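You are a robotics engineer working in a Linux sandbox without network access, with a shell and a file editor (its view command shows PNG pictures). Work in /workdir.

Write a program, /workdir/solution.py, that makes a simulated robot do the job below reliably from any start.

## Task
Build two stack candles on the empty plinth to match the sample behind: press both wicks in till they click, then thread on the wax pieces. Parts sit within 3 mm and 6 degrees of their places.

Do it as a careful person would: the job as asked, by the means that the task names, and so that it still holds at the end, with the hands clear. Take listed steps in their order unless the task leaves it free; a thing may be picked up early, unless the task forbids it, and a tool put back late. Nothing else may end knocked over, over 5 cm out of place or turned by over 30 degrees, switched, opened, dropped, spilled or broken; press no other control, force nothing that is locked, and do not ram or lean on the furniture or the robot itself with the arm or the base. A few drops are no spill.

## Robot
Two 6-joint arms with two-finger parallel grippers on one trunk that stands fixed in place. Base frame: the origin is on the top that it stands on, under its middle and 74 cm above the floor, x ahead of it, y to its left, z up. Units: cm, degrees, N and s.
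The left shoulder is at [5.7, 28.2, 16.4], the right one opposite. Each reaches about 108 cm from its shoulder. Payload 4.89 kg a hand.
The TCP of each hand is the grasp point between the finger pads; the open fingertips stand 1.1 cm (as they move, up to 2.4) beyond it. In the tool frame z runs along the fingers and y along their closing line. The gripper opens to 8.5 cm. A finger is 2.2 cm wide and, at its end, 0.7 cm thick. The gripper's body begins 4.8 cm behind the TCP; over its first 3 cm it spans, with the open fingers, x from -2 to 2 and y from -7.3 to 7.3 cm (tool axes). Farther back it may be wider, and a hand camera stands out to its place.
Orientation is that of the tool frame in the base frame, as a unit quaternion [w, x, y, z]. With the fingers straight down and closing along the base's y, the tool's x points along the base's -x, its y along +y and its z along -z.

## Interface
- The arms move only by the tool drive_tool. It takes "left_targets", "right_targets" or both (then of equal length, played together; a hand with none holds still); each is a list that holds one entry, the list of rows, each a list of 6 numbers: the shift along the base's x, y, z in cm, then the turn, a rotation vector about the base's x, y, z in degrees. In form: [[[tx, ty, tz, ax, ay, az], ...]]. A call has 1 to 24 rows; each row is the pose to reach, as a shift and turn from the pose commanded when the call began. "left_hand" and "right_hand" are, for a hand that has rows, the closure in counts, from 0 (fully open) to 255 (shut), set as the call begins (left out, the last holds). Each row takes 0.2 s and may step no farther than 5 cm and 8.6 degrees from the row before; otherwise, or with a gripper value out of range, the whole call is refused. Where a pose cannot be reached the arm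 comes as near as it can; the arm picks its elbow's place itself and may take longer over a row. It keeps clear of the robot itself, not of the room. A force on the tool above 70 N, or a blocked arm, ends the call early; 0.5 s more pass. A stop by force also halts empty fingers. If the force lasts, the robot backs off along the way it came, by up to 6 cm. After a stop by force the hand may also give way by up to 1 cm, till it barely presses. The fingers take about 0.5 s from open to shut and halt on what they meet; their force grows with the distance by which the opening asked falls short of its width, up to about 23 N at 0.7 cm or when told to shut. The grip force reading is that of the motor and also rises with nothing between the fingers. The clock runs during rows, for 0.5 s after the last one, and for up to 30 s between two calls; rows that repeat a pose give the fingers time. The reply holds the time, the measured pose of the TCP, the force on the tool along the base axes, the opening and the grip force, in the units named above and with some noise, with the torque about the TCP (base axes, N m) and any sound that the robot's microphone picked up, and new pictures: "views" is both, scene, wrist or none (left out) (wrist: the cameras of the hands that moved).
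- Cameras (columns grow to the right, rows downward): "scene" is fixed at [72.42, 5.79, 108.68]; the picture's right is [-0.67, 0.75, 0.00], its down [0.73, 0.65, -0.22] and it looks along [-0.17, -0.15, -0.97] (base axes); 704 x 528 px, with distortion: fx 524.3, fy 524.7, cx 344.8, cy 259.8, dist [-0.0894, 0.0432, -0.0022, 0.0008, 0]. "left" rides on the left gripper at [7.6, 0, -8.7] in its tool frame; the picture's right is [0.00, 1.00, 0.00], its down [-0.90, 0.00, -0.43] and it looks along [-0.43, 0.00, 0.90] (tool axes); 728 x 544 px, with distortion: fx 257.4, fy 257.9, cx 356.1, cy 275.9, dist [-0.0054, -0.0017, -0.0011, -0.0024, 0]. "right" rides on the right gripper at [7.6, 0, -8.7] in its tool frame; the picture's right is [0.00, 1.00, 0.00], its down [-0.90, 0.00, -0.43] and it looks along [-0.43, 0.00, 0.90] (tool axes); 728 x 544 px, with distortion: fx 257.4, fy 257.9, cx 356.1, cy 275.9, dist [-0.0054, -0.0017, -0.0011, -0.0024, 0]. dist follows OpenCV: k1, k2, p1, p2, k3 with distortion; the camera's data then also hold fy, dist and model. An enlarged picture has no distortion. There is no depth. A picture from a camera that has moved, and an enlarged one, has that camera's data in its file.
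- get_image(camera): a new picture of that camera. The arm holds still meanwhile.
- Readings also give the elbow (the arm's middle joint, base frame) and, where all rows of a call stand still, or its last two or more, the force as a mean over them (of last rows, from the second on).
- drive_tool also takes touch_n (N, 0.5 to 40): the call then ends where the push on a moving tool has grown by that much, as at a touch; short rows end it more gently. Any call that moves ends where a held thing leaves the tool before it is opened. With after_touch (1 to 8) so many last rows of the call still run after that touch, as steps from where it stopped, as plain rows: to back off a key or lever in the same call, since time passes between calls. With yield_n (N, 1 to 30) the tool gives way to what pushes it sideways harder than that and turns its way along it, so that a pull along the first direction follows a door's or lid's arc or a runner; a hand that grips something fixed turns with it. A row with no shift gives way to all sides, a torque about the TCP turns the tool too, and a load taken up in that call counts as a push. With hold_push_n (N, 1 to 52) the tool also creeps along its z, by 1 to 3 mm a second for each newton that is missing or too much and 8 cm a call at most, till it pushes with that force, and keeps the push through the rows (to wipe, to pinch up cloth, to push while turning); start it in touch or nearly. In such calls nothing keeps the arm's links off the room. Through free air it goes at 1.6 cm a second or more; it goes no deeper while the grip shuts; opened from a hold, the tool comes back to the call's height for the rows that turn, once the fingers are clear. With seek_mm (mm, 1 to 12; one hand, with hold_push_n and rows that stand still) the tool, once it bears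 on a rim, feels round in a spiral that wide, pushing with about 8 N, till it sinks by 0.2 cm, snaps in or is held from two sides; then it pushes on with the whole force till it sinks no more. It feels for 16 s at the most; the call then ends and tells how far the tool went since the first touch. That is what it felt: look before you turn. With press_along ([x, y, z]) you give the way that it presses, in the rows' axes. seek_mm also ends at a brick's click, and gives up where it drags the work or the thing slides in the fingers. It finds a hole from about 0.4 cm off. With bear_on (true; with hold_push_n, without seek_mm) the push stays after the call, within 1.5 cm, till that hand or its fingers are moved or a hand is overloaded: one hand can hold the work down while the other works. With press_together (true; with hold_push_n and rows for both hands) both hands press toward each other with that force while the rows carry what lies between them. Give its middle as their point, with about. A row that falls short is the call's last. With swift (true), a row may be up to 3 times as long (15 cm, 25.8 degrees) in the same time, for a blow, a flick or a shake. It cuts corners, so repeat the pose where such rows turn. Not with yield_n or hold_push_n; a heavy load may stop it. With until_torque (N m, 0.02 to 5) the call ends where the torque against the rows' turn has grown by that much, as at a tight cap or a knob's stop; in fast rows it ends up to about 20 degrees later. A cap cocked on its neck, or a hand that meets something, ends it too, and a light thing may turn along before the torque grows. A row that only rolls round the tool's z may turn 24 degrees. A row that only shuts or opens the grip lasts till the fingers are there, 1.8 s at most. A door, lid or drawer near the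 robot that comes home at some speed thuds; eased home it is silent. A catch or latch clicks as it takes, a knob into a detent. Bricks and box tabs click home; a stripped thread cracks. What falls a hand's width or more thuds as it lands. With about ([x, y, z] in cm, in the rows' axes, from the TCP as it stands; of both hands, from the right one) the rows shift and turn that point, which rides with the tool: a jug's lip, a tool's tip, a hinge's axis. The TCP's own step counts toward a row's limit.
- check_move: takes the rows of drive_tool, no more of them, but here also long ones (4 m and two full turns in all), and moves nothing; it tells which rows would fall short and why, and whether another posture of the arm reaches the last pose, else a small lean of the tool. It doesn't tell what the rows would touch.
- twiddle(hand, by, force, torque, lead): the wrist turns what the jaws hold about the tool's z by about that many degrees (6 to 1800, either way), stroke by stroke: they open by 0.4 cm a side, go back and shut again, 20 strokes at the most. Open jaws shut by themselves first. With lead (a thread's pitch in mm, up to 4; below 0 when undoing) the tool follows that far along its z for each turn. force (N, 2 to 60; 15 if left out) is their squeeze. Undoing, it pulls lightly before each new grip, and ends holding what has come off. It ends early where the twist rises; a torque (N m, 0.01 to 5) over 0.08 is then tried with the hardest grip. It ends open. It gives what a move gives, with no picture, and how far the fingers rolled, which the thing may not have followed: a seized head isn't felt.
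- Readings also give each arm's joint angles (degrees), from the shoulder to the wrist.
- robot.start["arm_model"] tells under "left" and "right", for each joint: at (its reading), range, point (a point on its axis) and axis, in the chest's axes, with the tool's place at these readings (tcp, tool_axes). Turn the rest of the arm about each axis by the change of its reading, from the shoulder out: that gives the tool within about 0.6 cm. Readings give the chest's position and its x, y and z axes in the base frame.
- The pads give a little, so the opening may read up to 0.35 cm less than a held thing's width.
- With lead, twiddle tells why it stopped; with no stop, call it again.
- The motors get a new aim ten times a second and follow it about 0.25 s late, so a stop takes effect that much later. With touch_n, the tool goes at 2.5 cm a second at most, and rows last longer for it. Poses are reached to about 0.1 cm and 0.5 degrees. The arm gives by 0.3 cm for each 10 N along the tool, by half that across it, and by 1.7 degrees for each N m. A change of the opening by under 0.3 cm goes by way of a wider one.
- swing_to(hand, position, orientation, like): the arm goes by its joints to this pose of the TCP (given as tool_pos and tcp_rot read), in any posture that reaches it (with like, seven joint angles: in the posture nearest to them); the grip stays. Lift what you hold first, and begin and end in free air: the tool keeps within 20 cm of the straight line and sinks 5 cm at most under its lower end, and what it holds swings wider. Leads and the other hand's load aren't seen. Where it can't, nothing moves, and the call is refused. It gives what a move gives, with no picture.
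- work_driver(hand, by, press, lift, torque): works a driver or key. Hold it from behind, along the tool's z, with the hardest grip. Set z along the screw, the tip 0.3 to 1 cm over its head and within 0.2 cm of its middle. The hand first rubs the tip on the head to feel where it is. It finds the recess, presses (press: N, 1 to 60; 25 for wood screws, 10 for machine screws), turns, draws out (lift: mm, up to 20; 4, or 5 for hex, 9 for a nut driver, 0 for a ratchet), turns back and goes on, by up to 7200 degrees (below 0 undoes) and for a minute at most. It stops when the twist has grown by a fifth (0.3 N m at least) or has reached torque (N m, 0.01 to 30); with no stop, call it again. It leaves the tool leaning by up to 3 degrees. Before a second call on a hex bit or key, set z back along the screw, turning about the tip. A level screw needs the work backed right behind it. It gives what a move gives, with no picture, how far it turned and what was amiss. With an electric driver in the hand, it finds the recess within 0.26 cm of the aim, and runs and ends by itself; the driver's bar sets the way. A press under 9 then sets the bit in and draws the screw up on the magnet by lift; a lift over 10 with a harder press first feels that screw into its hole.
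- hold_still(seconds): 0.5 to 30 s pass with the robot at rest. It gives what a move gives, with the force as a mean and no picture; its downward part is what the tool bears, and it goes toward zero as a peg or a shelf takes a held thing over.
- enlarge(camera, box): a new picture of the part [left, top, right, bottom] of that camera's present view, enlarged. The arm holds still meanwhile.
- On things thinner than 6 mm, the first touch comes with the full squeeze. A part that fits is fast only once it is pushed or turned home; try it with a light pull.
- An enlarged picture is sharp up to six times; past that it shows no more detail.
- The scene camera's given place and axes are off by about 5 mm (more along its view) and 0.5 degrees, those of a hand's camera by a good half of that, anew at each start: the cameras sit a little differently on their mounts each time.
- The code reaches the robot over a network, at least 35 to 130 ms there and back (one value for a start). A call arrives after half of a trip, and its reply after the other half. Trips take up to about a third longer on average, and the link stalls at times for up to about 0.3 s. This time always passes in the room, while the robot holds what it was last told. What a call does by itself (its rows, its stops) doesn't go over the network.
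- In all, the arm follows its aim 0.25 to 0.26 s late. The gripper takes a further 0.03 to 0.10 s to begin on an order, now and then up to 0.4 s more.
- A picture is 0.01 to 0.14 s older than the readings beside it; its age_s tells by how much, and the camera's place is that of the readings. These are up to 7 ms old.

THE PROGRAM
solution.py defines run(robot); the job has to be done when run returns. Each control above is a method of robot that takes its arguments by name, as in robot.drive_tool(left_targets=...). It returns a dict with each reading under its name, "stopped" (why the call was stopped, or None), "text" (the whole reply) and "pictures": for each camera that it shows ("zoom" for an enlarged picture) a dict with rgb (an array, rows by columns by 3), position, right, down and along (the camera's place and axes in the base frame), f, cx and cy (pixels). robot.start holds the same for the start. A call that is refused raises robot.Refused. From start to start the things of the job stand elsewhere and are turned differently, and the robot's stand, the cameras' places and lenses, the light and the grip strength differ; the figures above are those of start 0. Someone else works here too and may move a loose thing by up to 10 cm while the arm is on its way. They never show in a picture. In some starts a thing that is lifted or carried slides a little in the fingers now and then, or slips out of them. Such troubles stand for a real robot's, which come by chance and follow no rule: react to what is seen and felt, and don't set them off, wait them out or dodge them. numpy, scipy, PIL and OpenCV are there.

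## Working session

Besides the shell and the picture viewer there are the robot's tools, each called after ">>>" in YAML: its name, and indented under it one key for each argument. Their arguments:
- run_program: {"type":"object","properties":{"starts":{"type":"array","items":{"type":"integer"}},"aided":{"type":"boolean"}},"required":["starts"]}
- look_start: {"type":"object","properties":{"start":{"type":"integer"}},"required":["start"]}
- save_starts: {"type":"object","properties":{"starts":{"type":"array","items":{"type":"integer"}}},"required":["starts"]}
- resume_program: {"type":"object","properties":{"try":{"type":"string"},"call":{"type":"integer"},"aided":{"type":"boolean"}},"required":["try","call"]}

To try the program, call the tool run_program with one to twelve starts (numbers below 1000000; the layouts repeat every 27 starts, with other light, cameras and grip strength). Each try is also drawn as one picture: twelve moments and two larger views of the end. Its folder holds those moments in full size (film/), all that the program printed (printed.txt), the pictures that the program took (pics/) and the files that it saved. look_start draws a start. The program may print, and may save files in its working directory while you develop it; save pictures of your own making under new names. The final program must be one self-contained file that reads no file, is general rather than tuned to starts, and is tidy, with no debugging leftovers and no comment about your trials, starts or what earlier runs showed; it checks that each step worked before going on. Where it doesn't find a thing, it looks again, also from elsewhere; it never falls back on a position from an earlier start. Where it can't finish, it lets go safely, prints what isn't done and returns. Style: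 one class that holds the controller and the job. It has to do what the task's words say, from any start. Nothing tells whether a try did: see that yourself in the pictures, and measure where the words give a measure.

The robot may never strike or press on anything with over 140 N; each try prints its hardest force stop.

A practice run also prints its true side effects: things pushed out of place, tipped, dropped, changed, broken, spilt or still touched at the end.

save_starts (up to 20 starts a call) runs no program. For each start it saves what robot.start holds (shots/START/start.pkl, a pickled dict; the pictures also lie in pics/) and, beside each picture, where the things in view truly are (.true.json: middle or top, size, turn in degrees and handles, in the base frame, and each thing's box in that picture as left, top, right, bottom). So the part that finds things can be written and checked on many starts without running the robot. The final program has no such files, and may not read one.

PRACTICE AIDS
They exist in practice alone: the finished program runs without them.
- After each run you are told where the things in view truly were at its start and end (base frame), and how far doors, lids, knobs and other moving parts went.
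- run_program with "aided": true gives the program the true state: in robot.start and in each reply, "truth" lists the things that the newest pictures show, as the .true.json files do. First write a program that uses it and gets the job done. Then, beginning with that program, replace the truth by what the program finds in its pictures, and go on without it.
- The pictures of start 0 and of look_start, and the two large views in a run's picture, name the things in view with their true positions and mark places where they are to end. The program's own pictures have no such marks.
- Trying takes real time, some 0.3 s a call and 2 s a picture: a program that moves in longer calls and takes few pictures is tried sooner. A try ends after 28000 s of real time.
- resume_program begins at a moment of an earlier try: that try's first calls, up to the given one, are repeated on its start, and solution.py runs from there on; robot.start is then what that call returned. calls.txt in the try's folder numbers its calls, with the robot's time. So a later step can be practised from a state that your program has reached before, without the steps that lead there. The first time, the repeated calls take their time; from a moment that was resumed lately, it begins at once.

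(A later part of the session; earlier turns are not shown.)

View /workdir/pics/m0.png

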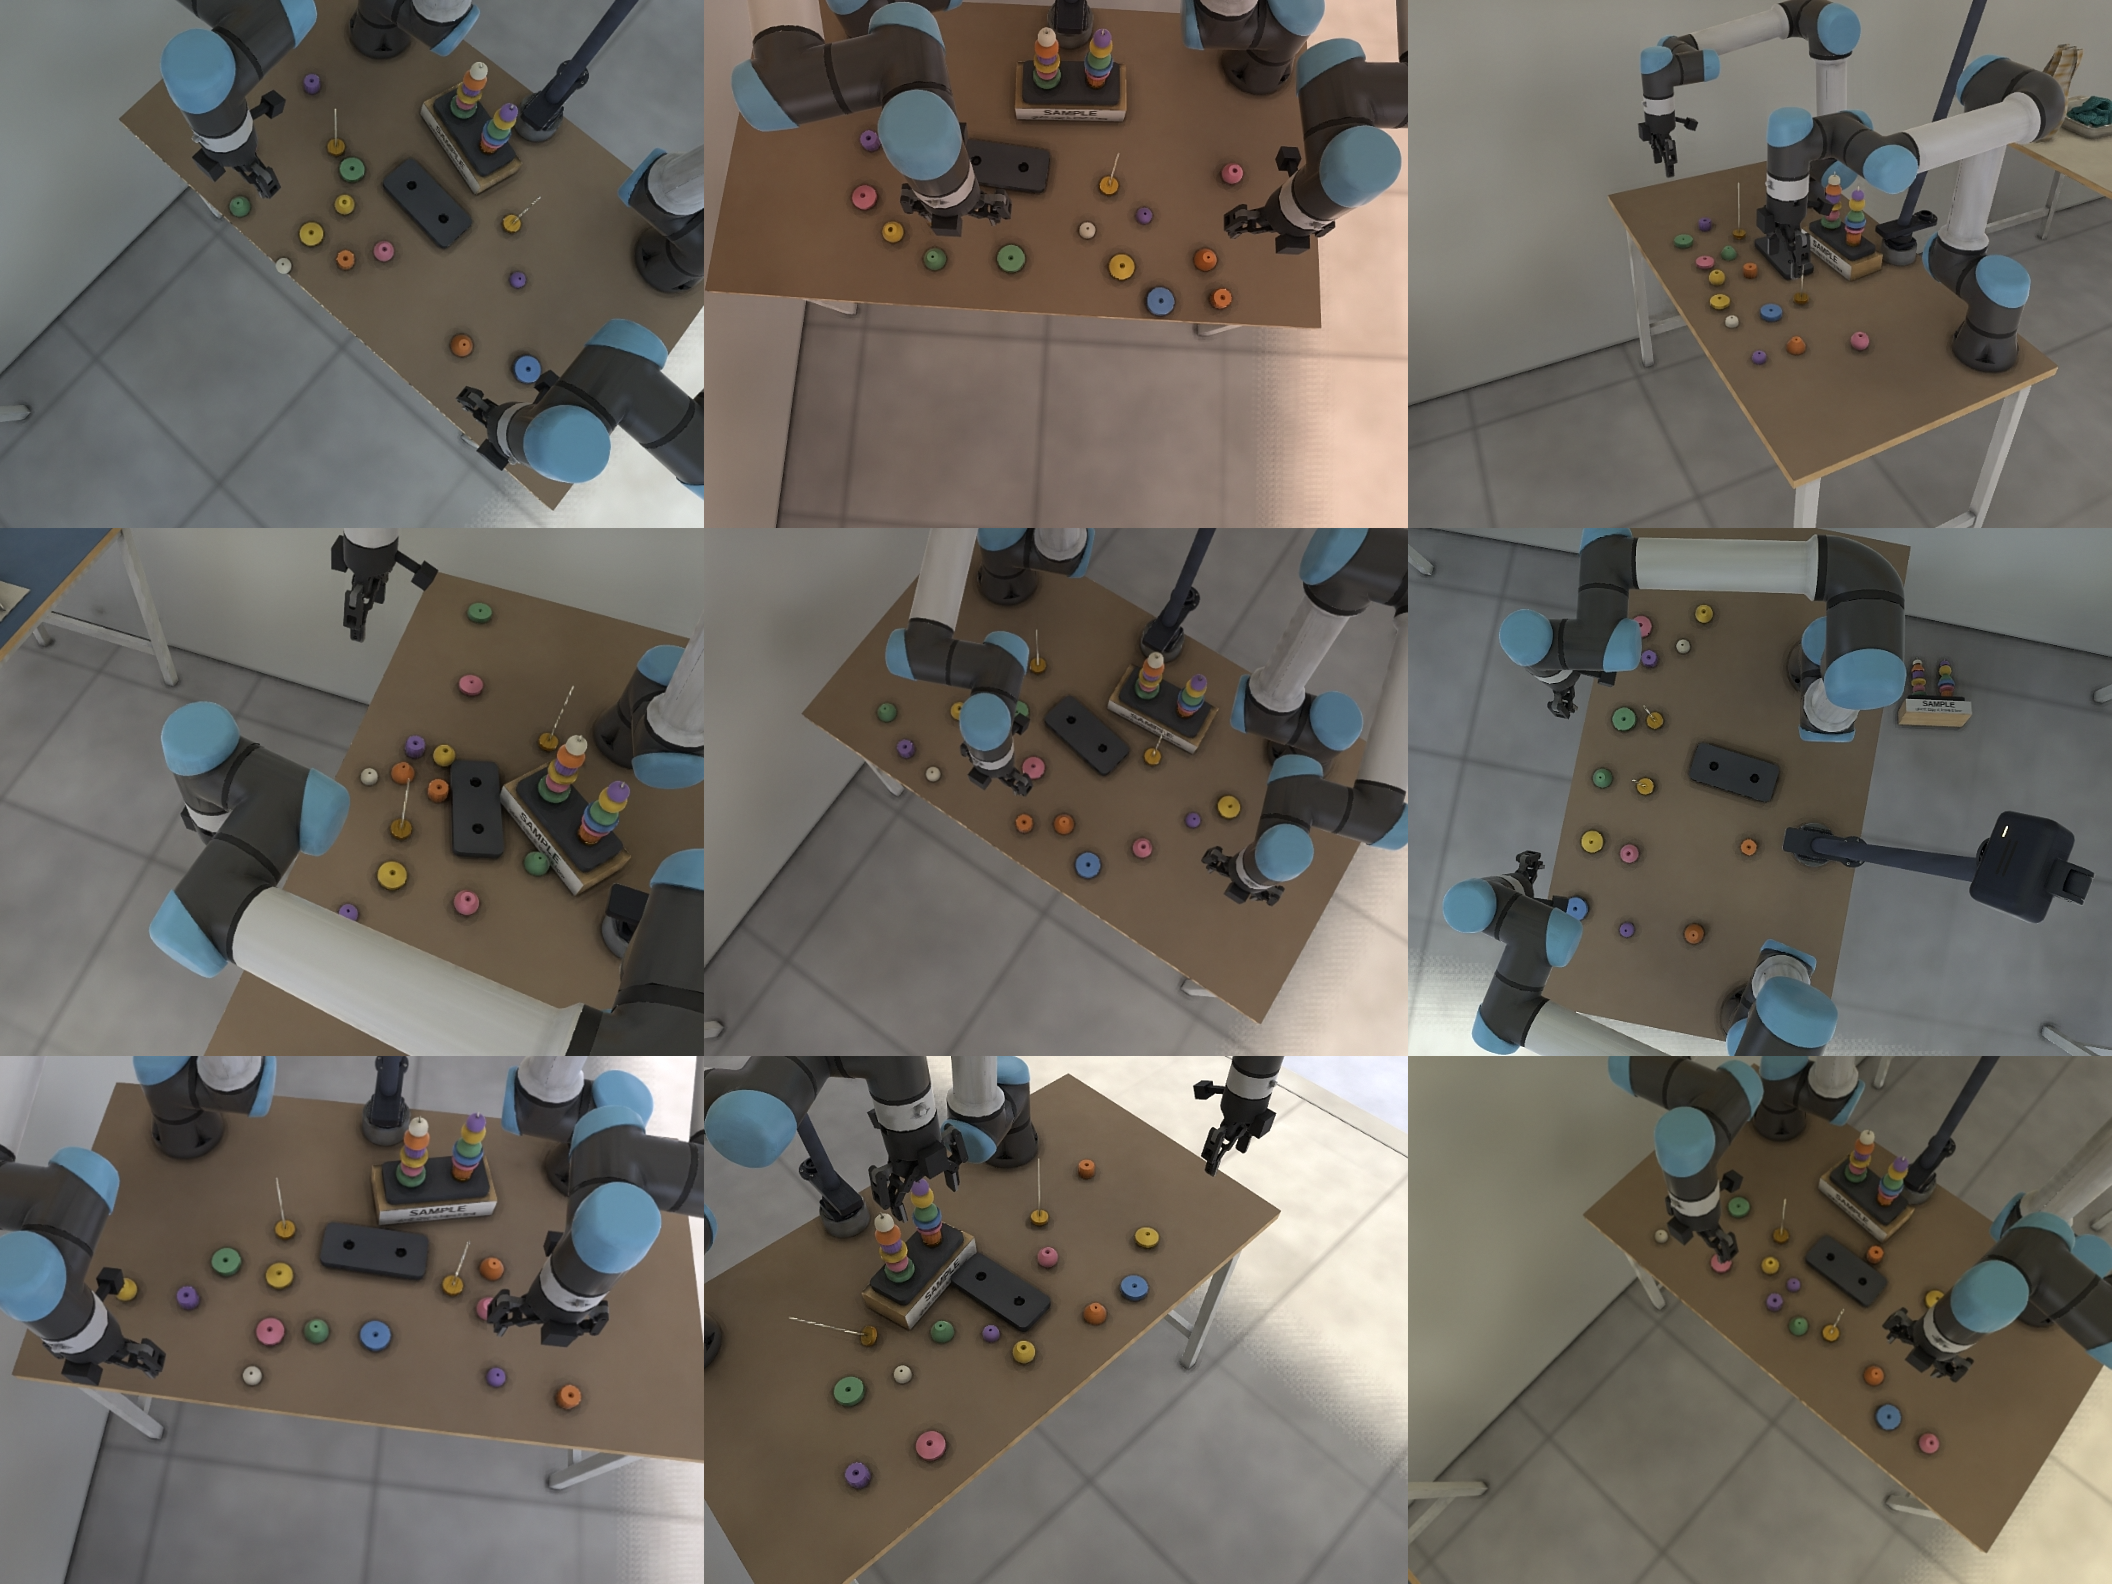

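View /workdir/pics/m9.png

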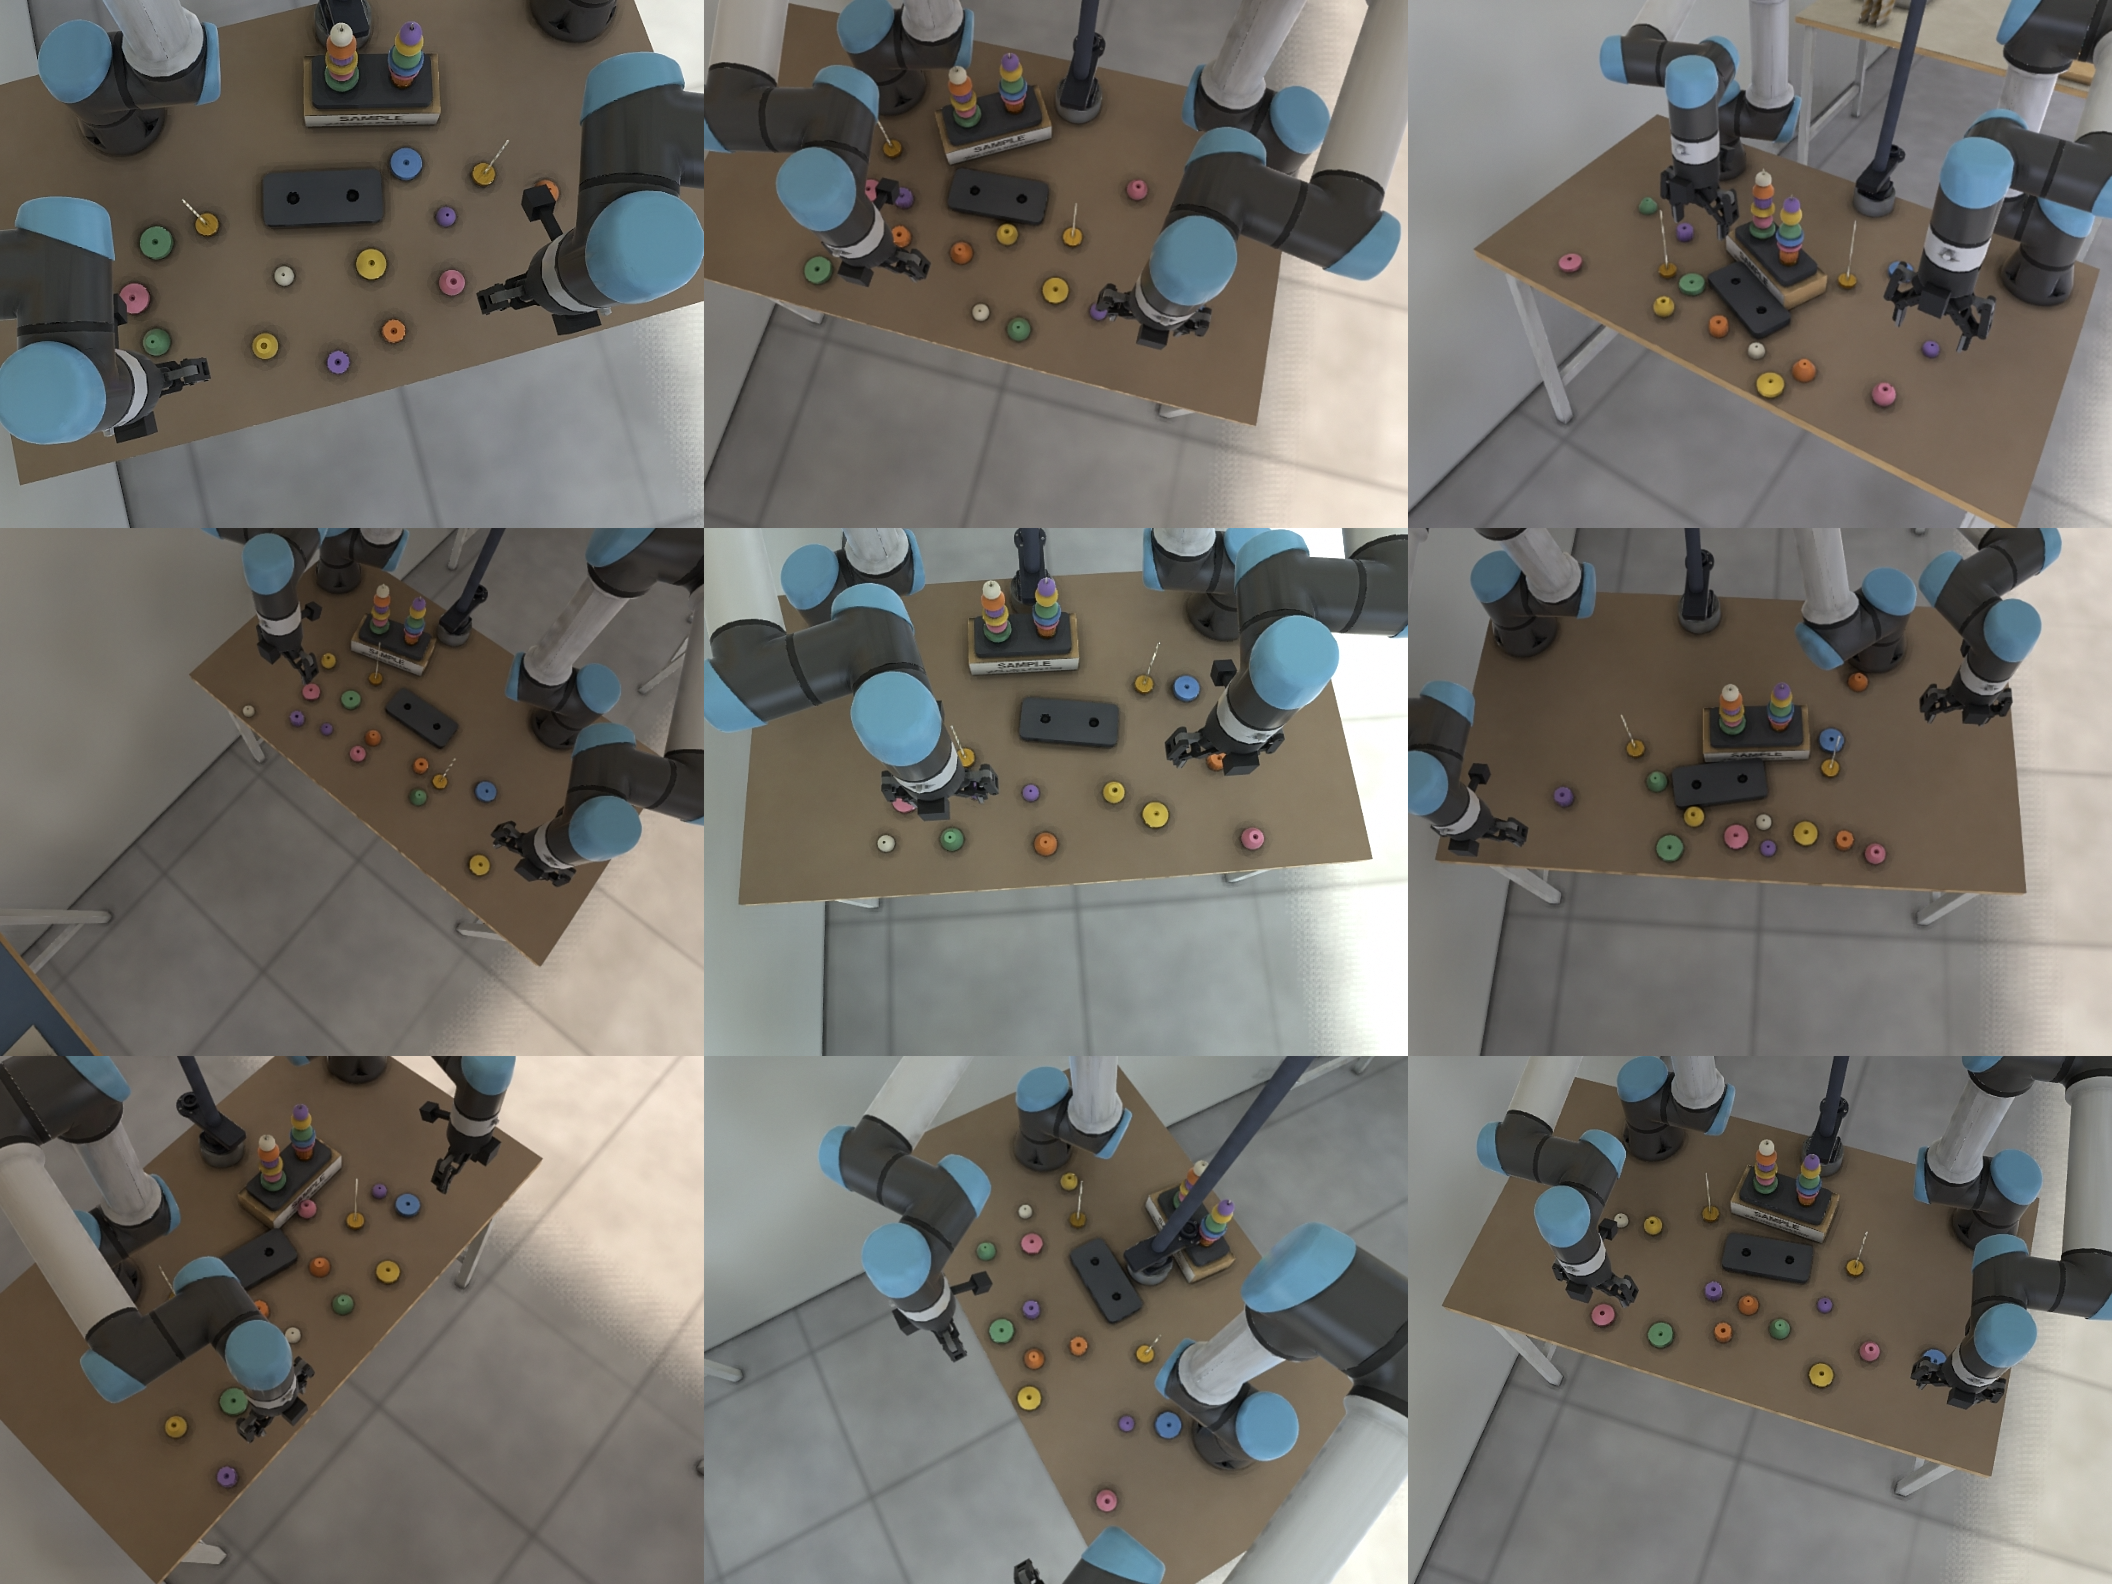

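View /workdir/pics/m18.png

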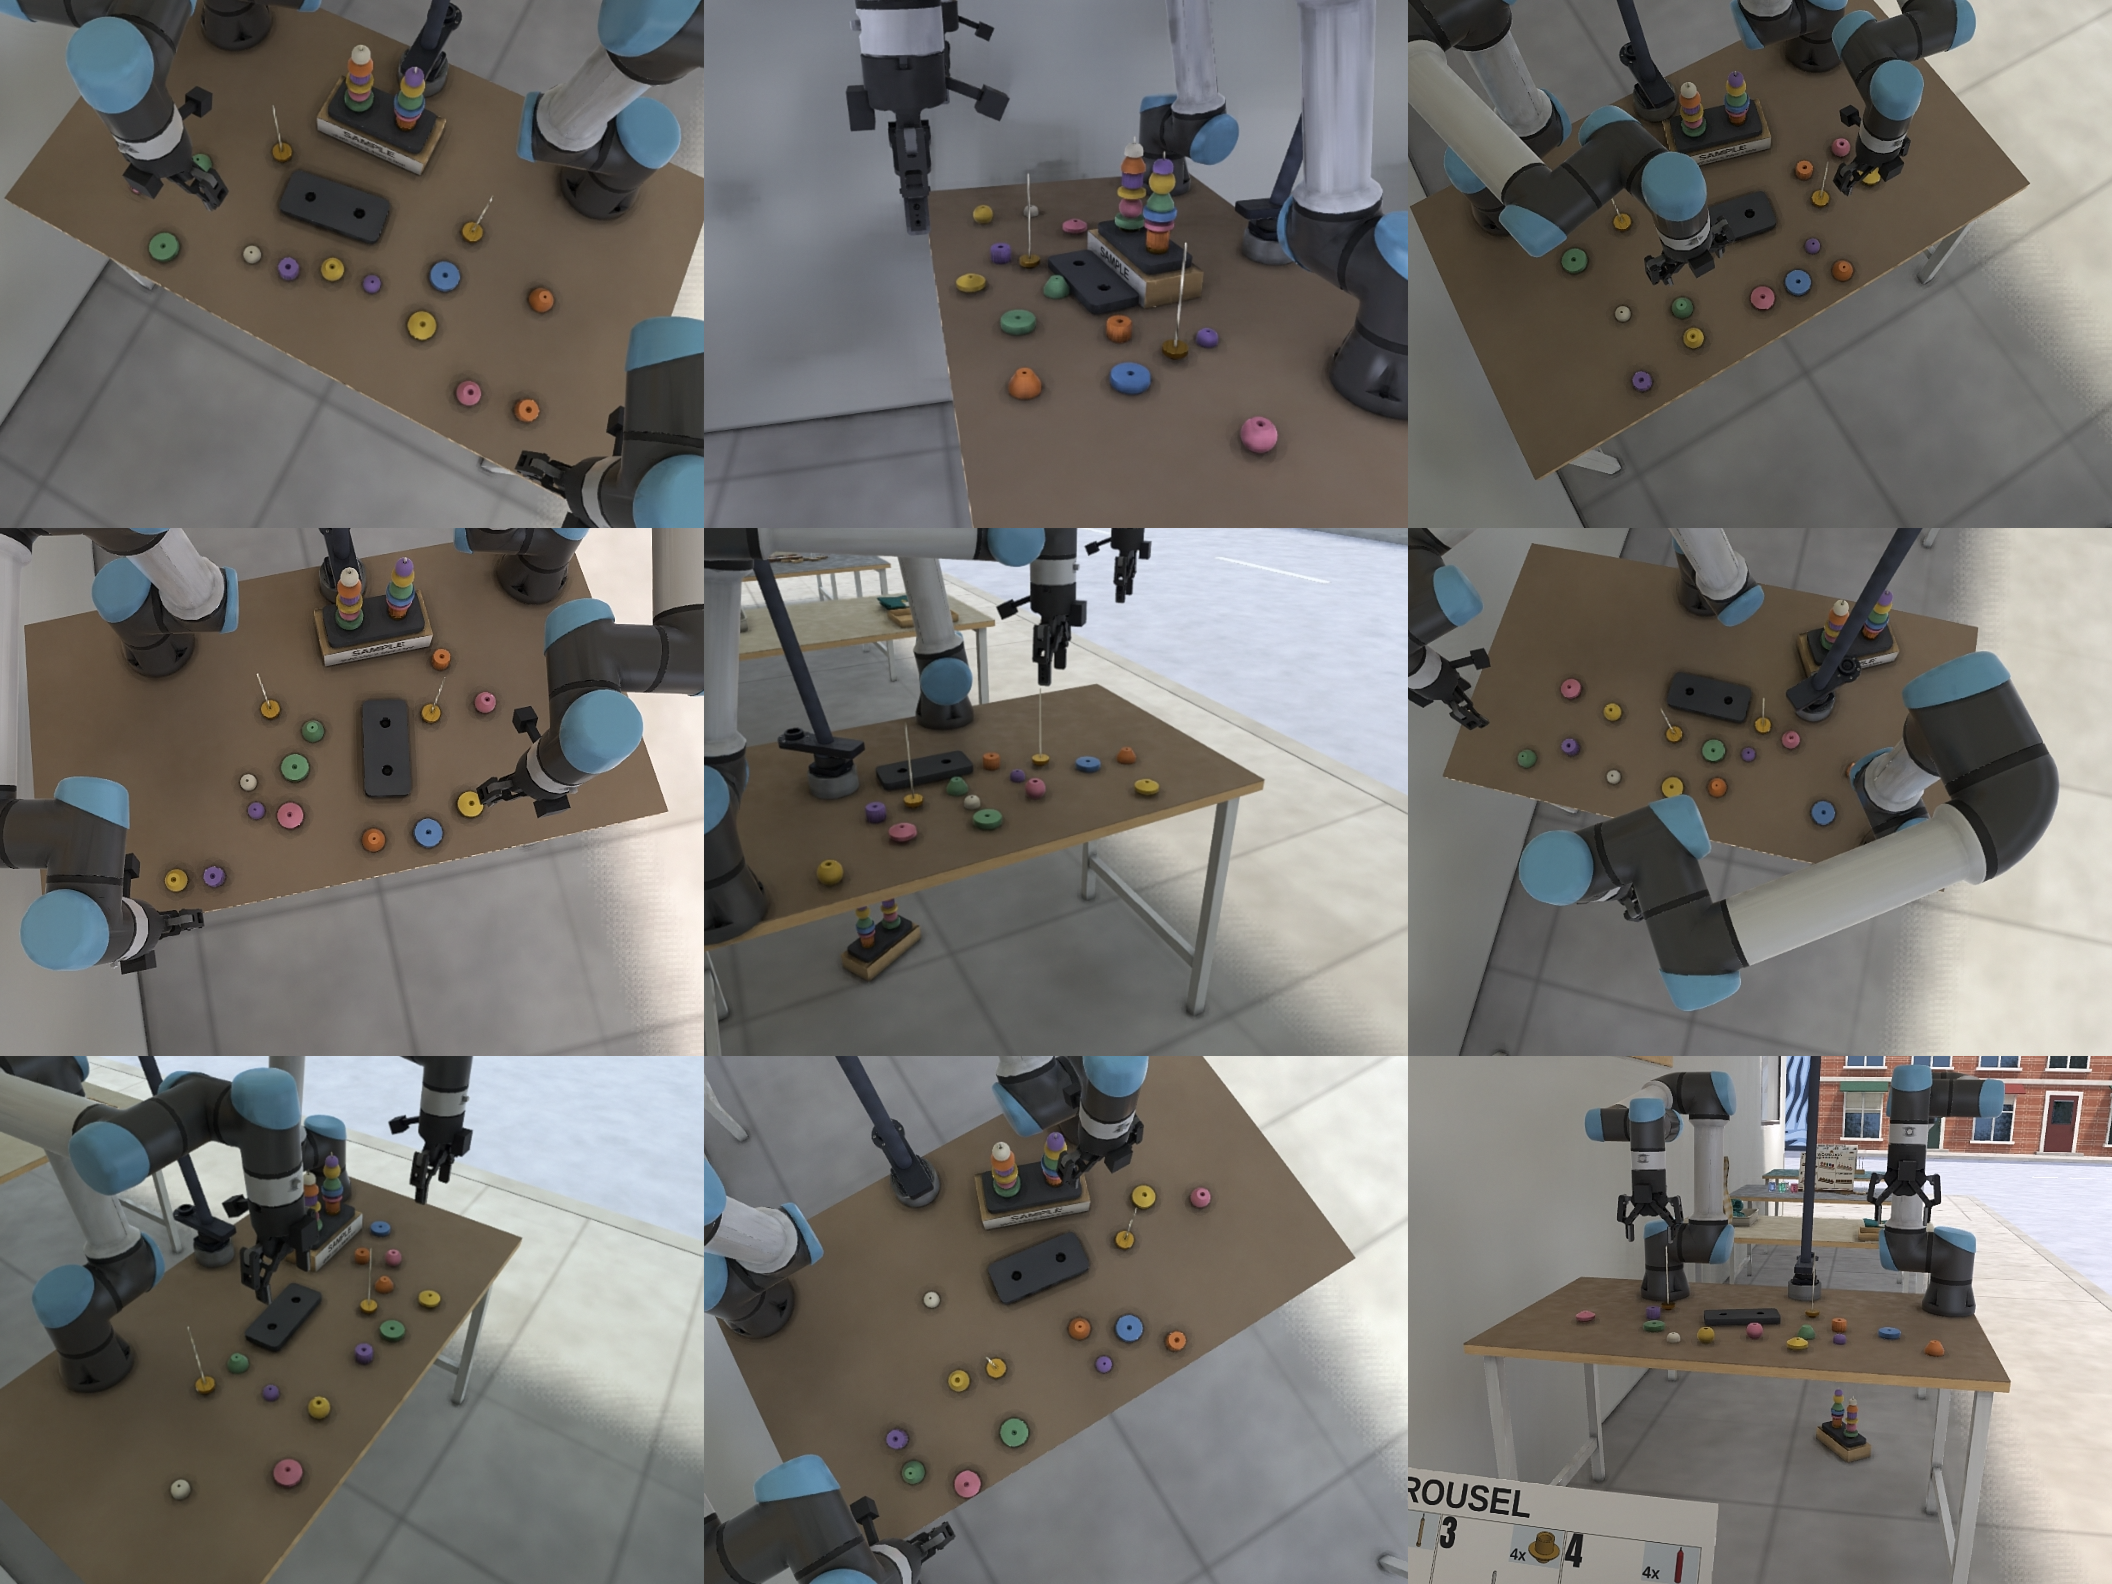

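```bash
cd /workdir; cat > solution.py <<'E'
import numpy as np, pickle
def run(robot):
    out={}
    for n,(cam,box) in enumerate([("scene",[130,0,330,240]),("scene",[370,130,520,310]),("scene",[420,230,540,370]),("scene",[440,320,520,380]),("scene",[290,290,460,410]),("scene",[240,190,400,310])]):
        r=robot.enlarge(camera=cam,box=box)
        print(r.keys()); p=r["pictures"]["zoom"]; print({k:(v if k!='rgb' else v.shape) for k,v in p.items()}); print(r["text"])
        out[n]=p
    pickle.dump(out,open("zoom.pkl","wb"))
    r=robot.drive_tool(left_targets=[[[0,0,2,0,0,0],[0,0,4,0,0,0]]],views="wrist")
    print({k:v for k,v in r.items() if k!="pictures"})
    r=robot.check_move(left_targets=[[[0,0,2,0,0,0],[-20,0,-20,0,60,0]]])
    print(r)
    r=robot.hold_still(seconds=0.5)
    print(r)
    print(dir(robot))
E
```

```text
(no output)
```

>>> run_program:
  starts: [19]

```text
start 19: the program ran to its end; ended at 3 s after 9 calls; force stops 0; side effects: none; picture: runs/004_start19/film.png
truly, at the start (base frame, cm): candle plinth middle [37.4, 4.4, 1.0], turned 99.0 degrees; green wax disc middle [52.3, 15.1, 0.8], turned -128.0 degrees; pink wax ball middle [29.5, 48.5, 1.7], turned -138.0 degrees; yellow wax spindle middle [58.1, 1.1, 1.2], turned 65.0 degrees; purple wax drum middle [51.2, -9.2, 1.4], turned -98.0 degrees; orange wax cone middle [54.4, 31.2, 1.4], turned 137.0 degrees; cream wax dome middle [41.0, -30.8, 1.0], turned 59.0 degrees; orange wax drum middle [37.9, 21.5, 1.4], turned 20.0 degrees; pink wax spindle middle [34.0, -19.2, 1.2], turned -10.0 degrees; blue wax disc middle [40.1, 33.0, 0.8], turned 11.0 degrees; green wax cone middle [43.9, 5.8, 1.4], turned -46.0 degrees; yellow wax ball middle [51.9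, -29.0, 1.7], turned 113.0 degrees; purple wax dome middle [25.5, 26.1, 1.0], turned -126.0 degrees; brass footed wick middle [46.4, -5.2, 9.1], turned 93.0 degrees; brass footed wick middle [31.7, 28.4, 9.1], turned 75.0 degrees; finished sample middle [27.4, 2.4, 12.2], turned 98.0 degrees
truly, at the end (base frame, cm): candle plinth middle [37.4, 4.4, 1.0], turned 99.0 degrees; green wax disc middle [52.3, 15.1, 0.8], turned -128.0 degrees; pink wax ball middle [29.5, 48.5, 1.7], turned -138.0 degrees; yellow wax spindle middle [58.1, 1.1, 1.2], turned 65.0 degrees; purple wax drum middle [51.2, -9.2, 1.4], turned -98.0 degrees; orange wax cone middle [54.4, 31.2, 1.4], turned 137.0 degrees; cream wax dome middle [41.0, -30.8, 1.0], turned 59.0 degrees; orange wax drum middle [37.9, 21.5, 1.4], turned 20.0 degrees; pink wax spindle middle [34.0, -19.2, 1.2], turned -10.0 degrees; blue wax disc middle [40.1, 33.0, 0.8], turned 11.0 degrees; green wax cone middle [43.9, 5.8, 1.4], turned -46.0 degrees; yellow wax ball middle [51.9, -29.0, 1.7], turned 113.0 degrees; purple wax dome middle [25.5, 26.1, 1.0], turned -126.0 degrees; brass footed wick middle [46.4, -5.2, 9.1], turned 93.0 degrees; brass footed wick middle [31.7, 28.4, 9.1], turned 75.0 degrees; finished sample middle [27.4, 2.4, 12.2], turned 98.0 degrees
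': 8.5, 'right_finger_force': 0.1, 'right_joint angles': [14.9, 14.1, 0.0, 79.1, 93.2, 90.0, 14.8], 'right_elbow': [15.7, -38.7, 57.81], "left joints allow a turn about the tool's z of": [160.0, -180.0], 'chest position': [0.01, -0.0, 16.4], 'chest axes': [[1.0, 0.0, 0.0], [0.0, 1.0, 0.0], [0.0, 0.0, 1.0]]}
{'stopped': None, 'text': 'every row is in reach', 'every row is in reach': '', 'pictures': {}}
{'stopped': None, 'text': 'time: 2.9\nleft_tool_pos: [66.22, 38.19, 34.11]\nleft_tcp_rot: [0.001, 0.0, 1.0, 0.0]\nleft_ft_force: [-0.4, -0.3, -0.1]\nleft_mean force: [-0.32, 0.14, 0.09]\nleft_ft_torque: [0.0, 0.01, -0.01]\nleft_grip_width: 8.55\nleft_finger_force: 0.2\nleft_joint angles: [-9.2, 13.1, 0.0, 76.2, 89.4, 90.0, -9.2]\nleft_elbow: [15.75, 42.87, 57.85]\nright_tool_pos: [60.08, -13.81, 31.22]\nright_tcp_rot: [0.0, 0.0, 1.0, 0.0]\nright_ft_force: [-0.2, -0.3, -0.5]\nright_mean force: [-0.09, 0.23, -0.02]\nright_ft_torque: [0.0, 0.0, -0.01]\nright_grip_width: 8.5\nright_finger_force: 0.1\nright_joint angles: [14.9, 14.1, 0.0, 79.1, 93.2, 90.0, 14.8]\nright_elbow: [15.7, -38.7, 57.81]\nchest position: [0.01, -0.0, 16.4]\nchest axes: [[1.0, 0.0, 0.0], [0.0, 1.0, 0.0], [0.0, 0.0, 1.0]]', 'time': 2.9, 'left_tool_pos': [66.22, 38.19, 34.11], 'left_tcp_rot': [0.001, 0.0, 1.0, 0.0], 'left_ft_force': [-0.4, -0.3, -0.1], 'left_mean force': [-0.32, 0.14, 0.09], 'left_ft_torque': [0.0, 0.01, -0.01], 'left_grip_width': 8.55, 'left_finger_force': 0.2, 'left_joint angles': [-9.2, 13.1, 0.0, 76.2, 89.4, 90.0, -9.2], 'left_elbow': [15.75, 42.87, 57.85], 'right_tool_pos': [60.08, -13.81, 31.22], 'right_tcp_rot': [0.0, 0.0, 1.0, 0.0], 'right_ft_force': [-0.2, -0.3, -0.5], 'right_mean force': [-0.09, 0.23, -0.02], 'right_ft_torque': [0.0, 0.0, -0.01], 'right_grip_width': 8.5, 'right_finger_force':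 0.1, 'right_joint angles': [14.9, 14.1, 0.0, 79.1, 93.2, 90.0, 14.8], 'right_elbow': [15.7, -38.7, 57.81], 'chest position': [0.01, -0.0, 16.4], 'chest axes': [[1.0, 0.0, 0.0], [0.0, 1.0, 0.0], [0.0, 0.0, 1.0]], 'pictures': {}}
['Refused', '__class__', '__delattr__', '__dict__', '__dir__', '__doc__', '__eq__', '__firstlineno__', '__format__', '__ge__', '__getattr__', '__getattribute__', '__getstate__', '__gt__', '__hash__', '__init__', '__init_subclass__', '__le__', '__lt__', '__module__', '__ne__', '__new__', '__reduce__', '__reduce_ex__', '__repr__', '__setattr__', '__sizeof__', '__static_attributes__', '__str__', '__subclasshook__', '__weakref__', '_answer', '_n', 'start']
```

```bash
cd /workdir; ls -R runs/004_start19; head -c 2500 runs/004_start19/printed.txt; python3 - <<'E'
import pickle,cv2,numpy as np
z=pickle.load(open('/workdir/runs/004_start19/zoom.pkl','rb')) if __import__('os').path.exists('/workdir/runs/004_start19/zoom.pkl') else None
print(z and [v['rgb'].shape for v in z.values()])
E
```

```text
runs/004_start19:
calls.txt
film
film.png
pics
printed.txt
solution.py
zoom.pkl

runs/004_start19/film:
00_0s.png
01_0s.png
02_0s.png
03_0s.png
04_0s.png
05_0s.png
06_3s.png
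07_3s.png
08_3s.png
09_3s.png
10_3s.png
11_3s.png

runs/004_start19/pics:
000_left.json
000_left.png
000_right.json
000_right.png
000_scene.json
000_scene.png
001_zoom.json
001_zoom.png
002_zoom.json
002_zoom.png
003_zoom.json
003_zoom.png
004_zoom.json
004_zoom.png
005_zoom.json
005_zoom.png
006_zoom.json
006_zoom.png
007_left.json
007_left.png
dict_keys(['stopped', 'text', '2.14 times; it has an f, cx and cy of its own', 'pictures'])
{'position': array([66.31, 98.64, 52.41]), 'right': array([-0.9756,  0.2196,  0.    ]), 'down': array([ 0.0951,  0.4226, -0.9013]), 'along': array([-0.1979, -0.8793, -0.4331]), 'f': 1368.8, 'cx': 602.9, 'cy': 567.0, 'age_s': 0.08, 'rgb': (525, 704, 3)}
2.14 times; it has an f, cx and cy of its own
dict_keys(['stopped', 'text', '2.90 times; it has an f, cx and cy of its own', 'pictures'])
{'position': array([66.31, 98.64, 52.41]), 'right': array([-0.9756,  0.2196,  0.    ]), 'down': array([ 0.0951,  0.4226, -0.9013]), 'along': array([-0.1979, -0.8793, -0.4331]), 'f': 1850.2, 'cx': 59.7, 'cy': 378.2, 'age_s': 0.066, 'rgb': (525, 704, 3)}
2.90 times; it has an f, cx and cy of its own
dict_keys(['stopped', 'text', '3.71 times; it has an f, cx and cy of its own', 'pictures'])
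{'position': array([66.31, 98.64, 52.41]), 'right': array([-0.9756,  0.2196,  0.    ]), 'down': array([ 0.0951,  0.4226, -0.9013]), 'along': array([-0.1979, -0.8793, -0.4331]), 'f': 2371.7, 'cx': -153.9, 'cy': 110.9, 'age_s': 0.042, 'rgb': (525, 704, 3)}
3.71 times; it has an f, cx and cy of its own
dict_keys(['stopped', 'text', '8.59 times; it has an f, cx and cy of its own', 'pictures'])
{'position': array([66.31, 98.64, 52.41]), 'right': array([-0.9756,  0.2196,  0.    ]), 'down': array([ 0.0951,  0.4226, -0.9013]), 'along': array([-0.1979, -0.8793, -0.4331]), 'f': 5490.6, 'cx': -818.0, 'cy': -519.0, 'age_s': 0.086, 'rgb': (525, 704, 3)}
8.59 times; it has an f, cx and cy of its own
dict_keys(['stopped', 'text', '4.11 times; it has an f, cx and cy of its own', 'pictures'])
{'position': array([66.31, 98.64, 52.41]), 'right': array([-0.9756,  0.2196,  0.    ]), 'down': array([ 0.0951,  0.4226, -0.9013]), 'along': array([-0.1979, -0.8793, -0.4331]), 'f': 2625.0, 'cx': 226.8, 'cy': -110.9, 'age_s': 0.062, 'rgb': (525, 704, 3)}
4.11 times; it has an f, cx and cy of its own
dict_keys(['stopped', 'text', '4.36 times; it has an f, cx and cy of its own', 'pictures'])
{'position': array([66.31, 98.64, 52.41]), 'right': array([-0.9756,  0.2196,  0.    ]), 'down': array([ 0.0951,  0.4226, -0.9013]), 'along': array([-0.1979, -0.8793, -0.4331]), 'f': 2788.5, 'cx': 461.0, 'cy': 305.0, 'age_s': 0.085, 'rgb': (525, 704, 3)}
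4.36 times; it has an f, cx and cy of its own
{'stopped': None, 'text': "time: 1.6\nleft_tool_pos: [66.24, 38.16, 34.05]\nleft_tcp_rot: [0.001, 0.0, 1.0, 0.0]\nleft_ft_force: [0.3, -0.5, 0.1]\[(525, 704, 3), (525, 704, 3), (525, 704, 3), (525, 704, 3), (525, 704, 3), (525, 704, 3)]
```

```bash
cd /workdir; cat > mont.py <<'E'
import sys,cv2,numpy as np
out=sys.argv[1]; cols=int(sys.argv[2]); sc=float(sys.argv[3]); fs=sys.argv[4:]
ims=[cv2.imread(f) for f in fs]
H=max(i.shape[0] for i in ims); W=max(i.shape[1] for i in ims)
T=[]
for f,i in zip(fs,ims):
    t=np.zeros((H,W,3),np.uint8); t[:i.shape[0],:i.shape[1]]=i
    t=cv2.resize(t,None,fx=sc,fy=sc,interpolation=cv2.INTER_AREA)
    cv2.putText(t,f.split('/')[-1][:-4],(3,12),0,0.45,(0,255,255),1); T.append(t)
while len(T)%cols: T.append(np.zeros_like(T[0]))
cv2.imwrite(out,np.vstack([np.hstack(T[k:k+cols]) for k in range(0,len(T),cols)]))
E
python3 mont.py pics/a.png 3 1 runs/004_start19/pics/00[1-6]_zoom.png
```

```text
(no output)
```

View /workdir/pics/a.png

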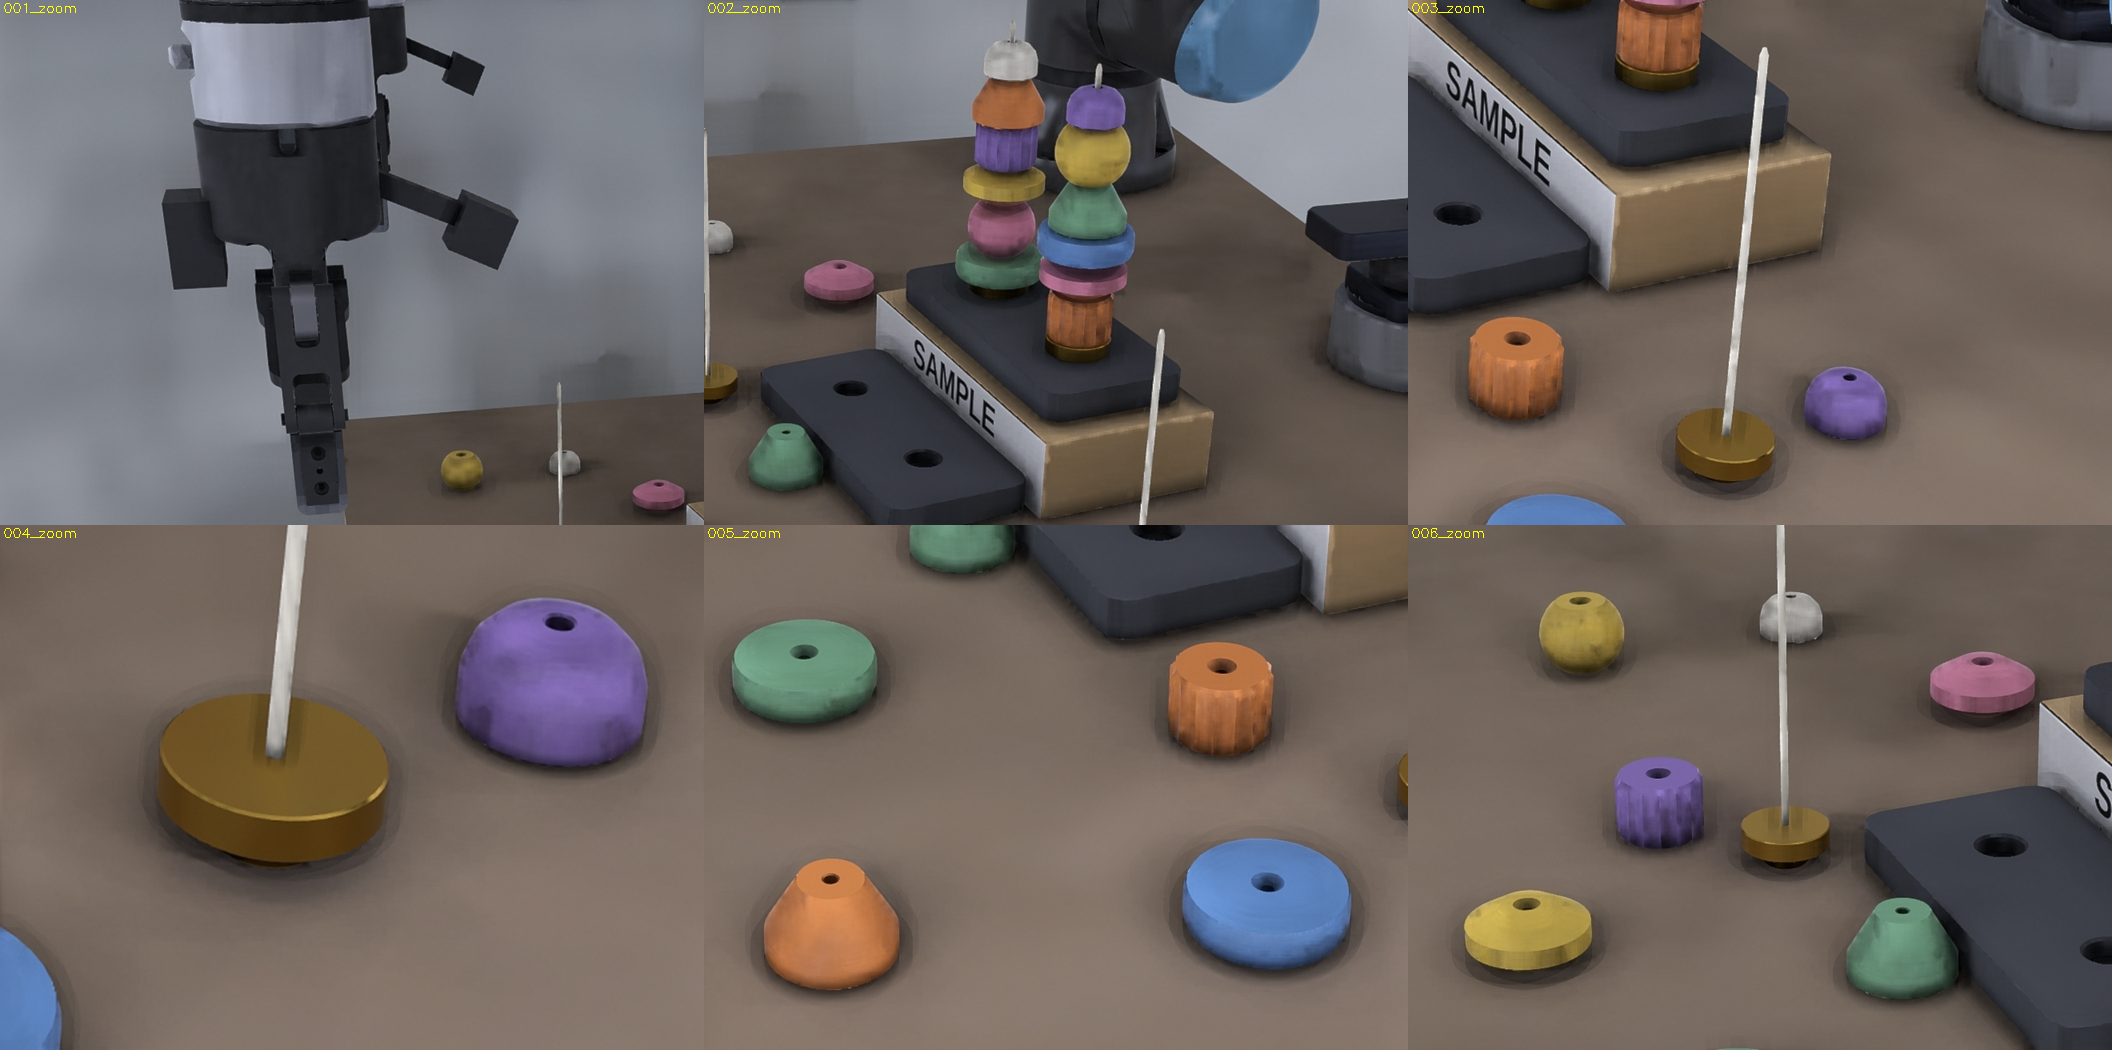

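```bash
cd /workdir; python3 - <<'E'
import pickle,cv2,numpy as np
z=pickle.load(open('/workdir/runs/004_start19/zoom.pkl','rb'))
def ray(p,u,v):
    return p['along']+p['right']*(u-p['cx'])/p['f']+p['down']*(v-p['cy'])/p['f']
def ony(p,u,v,y):
    d=ray(p,u,v); return p['position']+d*(y-p['position'][1])/d[1]
p=z[0]
tcp=np.array([66.35,38.17,30.02])
for n,(u,v) in dict(tipL=(299,510),tipR=(343,510),boxBL=(173,288),boxBR=(227,286),boxTL=(163,191),boxTR=(212,190),camA=(461,190),camB=(518,219),camC=(499,269),camD=(443,240),stalk0=(384,182),stalk1=(452,209),bodyL=(215,235),bodyR=(380,222),body2L=(196,120),body2R=(376,120),ftL=(190,20),ftR=(372,20),knob=(168,55),knuckL=(256,280),knuckR=(348,280)).items():
    q=ony(p,u,v,38.17)-tcp
    print(n,'tool x %.1f z %.1f'%(-q[0],-q[2]))
# wick 
def onv(p,u,v,c):
    n=(c-p['position']); n[2]=0; n/=np.linalg.norm(n)
    d=ray(p,u,v); q=p['position']+d*((c-p['position'])@n)/(d@n); t=np.array([-n[1],n[0],0]); return np.round([(q-c)@t,q[2]],2)
p=z[3]; c=np.array([31.7,28.4,0])
for n,(u,v) in dict(l=(160,755-525),r=(388,772-525),lb=(158,800-525),rb=(385,815-525),wb=(276,755-525),wl=(277,640-525),wr=(298,640-525)).items(): print(n,onv(p,u,v,c))
p=z[2]; print(onv(p,1764-1408,47,c),onv(p,1728-1408,434,c))
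E
cat runs/004_start19/calls.txt; cat shots/19/pics/000_scene.true.json | python3 -c "
import json,sys
for t in json.load(sys.stdin)['things']:
    if 'sample' in t['name']: print(t)"
```

```text
tipL tool x -0.9 z 2.9
tipR tool x 1.1 z 3.1
boxBL tool x -5.2 z -7.8
boxBR tool x -2.9 z -7.8
boxTL tool x -5.0 z -11.9
boxTR tool x -3.1 z -11.8
camA tool x 7.3 z -11.4
camB tool x 9.8 z -10.1
camC tool x 8.9 z -7.9
camD tool x 6.5 z -9.3
stalk0 tool x 4.1 z -11.9
stalk1 tool x 6.9 z -10.6
bodyL tool x -3.2 z -10.0
bodyR tool x 3.8 z -10.2
body2L tool x -3.4 z -14.6
body2R tool x 3.9 z -14.4
ftL tool x -3.1 z -18.4
ftR tool x 4.0 z -18.3
knob tool x -4.1 z -17.1
knuckL tool x -1.7 z -8.0
knuckR tool x 2.2 z -7.8
l [2.19 1.81]
r [-1.49  2.05]
lb [2.16 0.93]
rb [-1.52  1.21]
wb [0.32 2.1 ]
wl [0.49 4.3 ]
wr [0.16 4.35]
[ 0.4  18.28] [0.28 2.13]
1 0.1 s enlarge
2 0.2 s enlarge
3 0.3 s enlarge
4 0.4 s enlarge
5 0.5 s enlarge
6 0.6 s enlarge
7 1.6 s drive_tool
8 1.8 s check_move
9 2.9 s hold_still
{'name': 'finished sample', 'centre': [27.4, 2.4, 12.2], 'size': [23.0, 11.0, 24.3], 'yaw': 98.0, 'tilt': 0, 'foot_top_z': [0.0, 24.3], 'box': [383, 136, 499, 309]}
```

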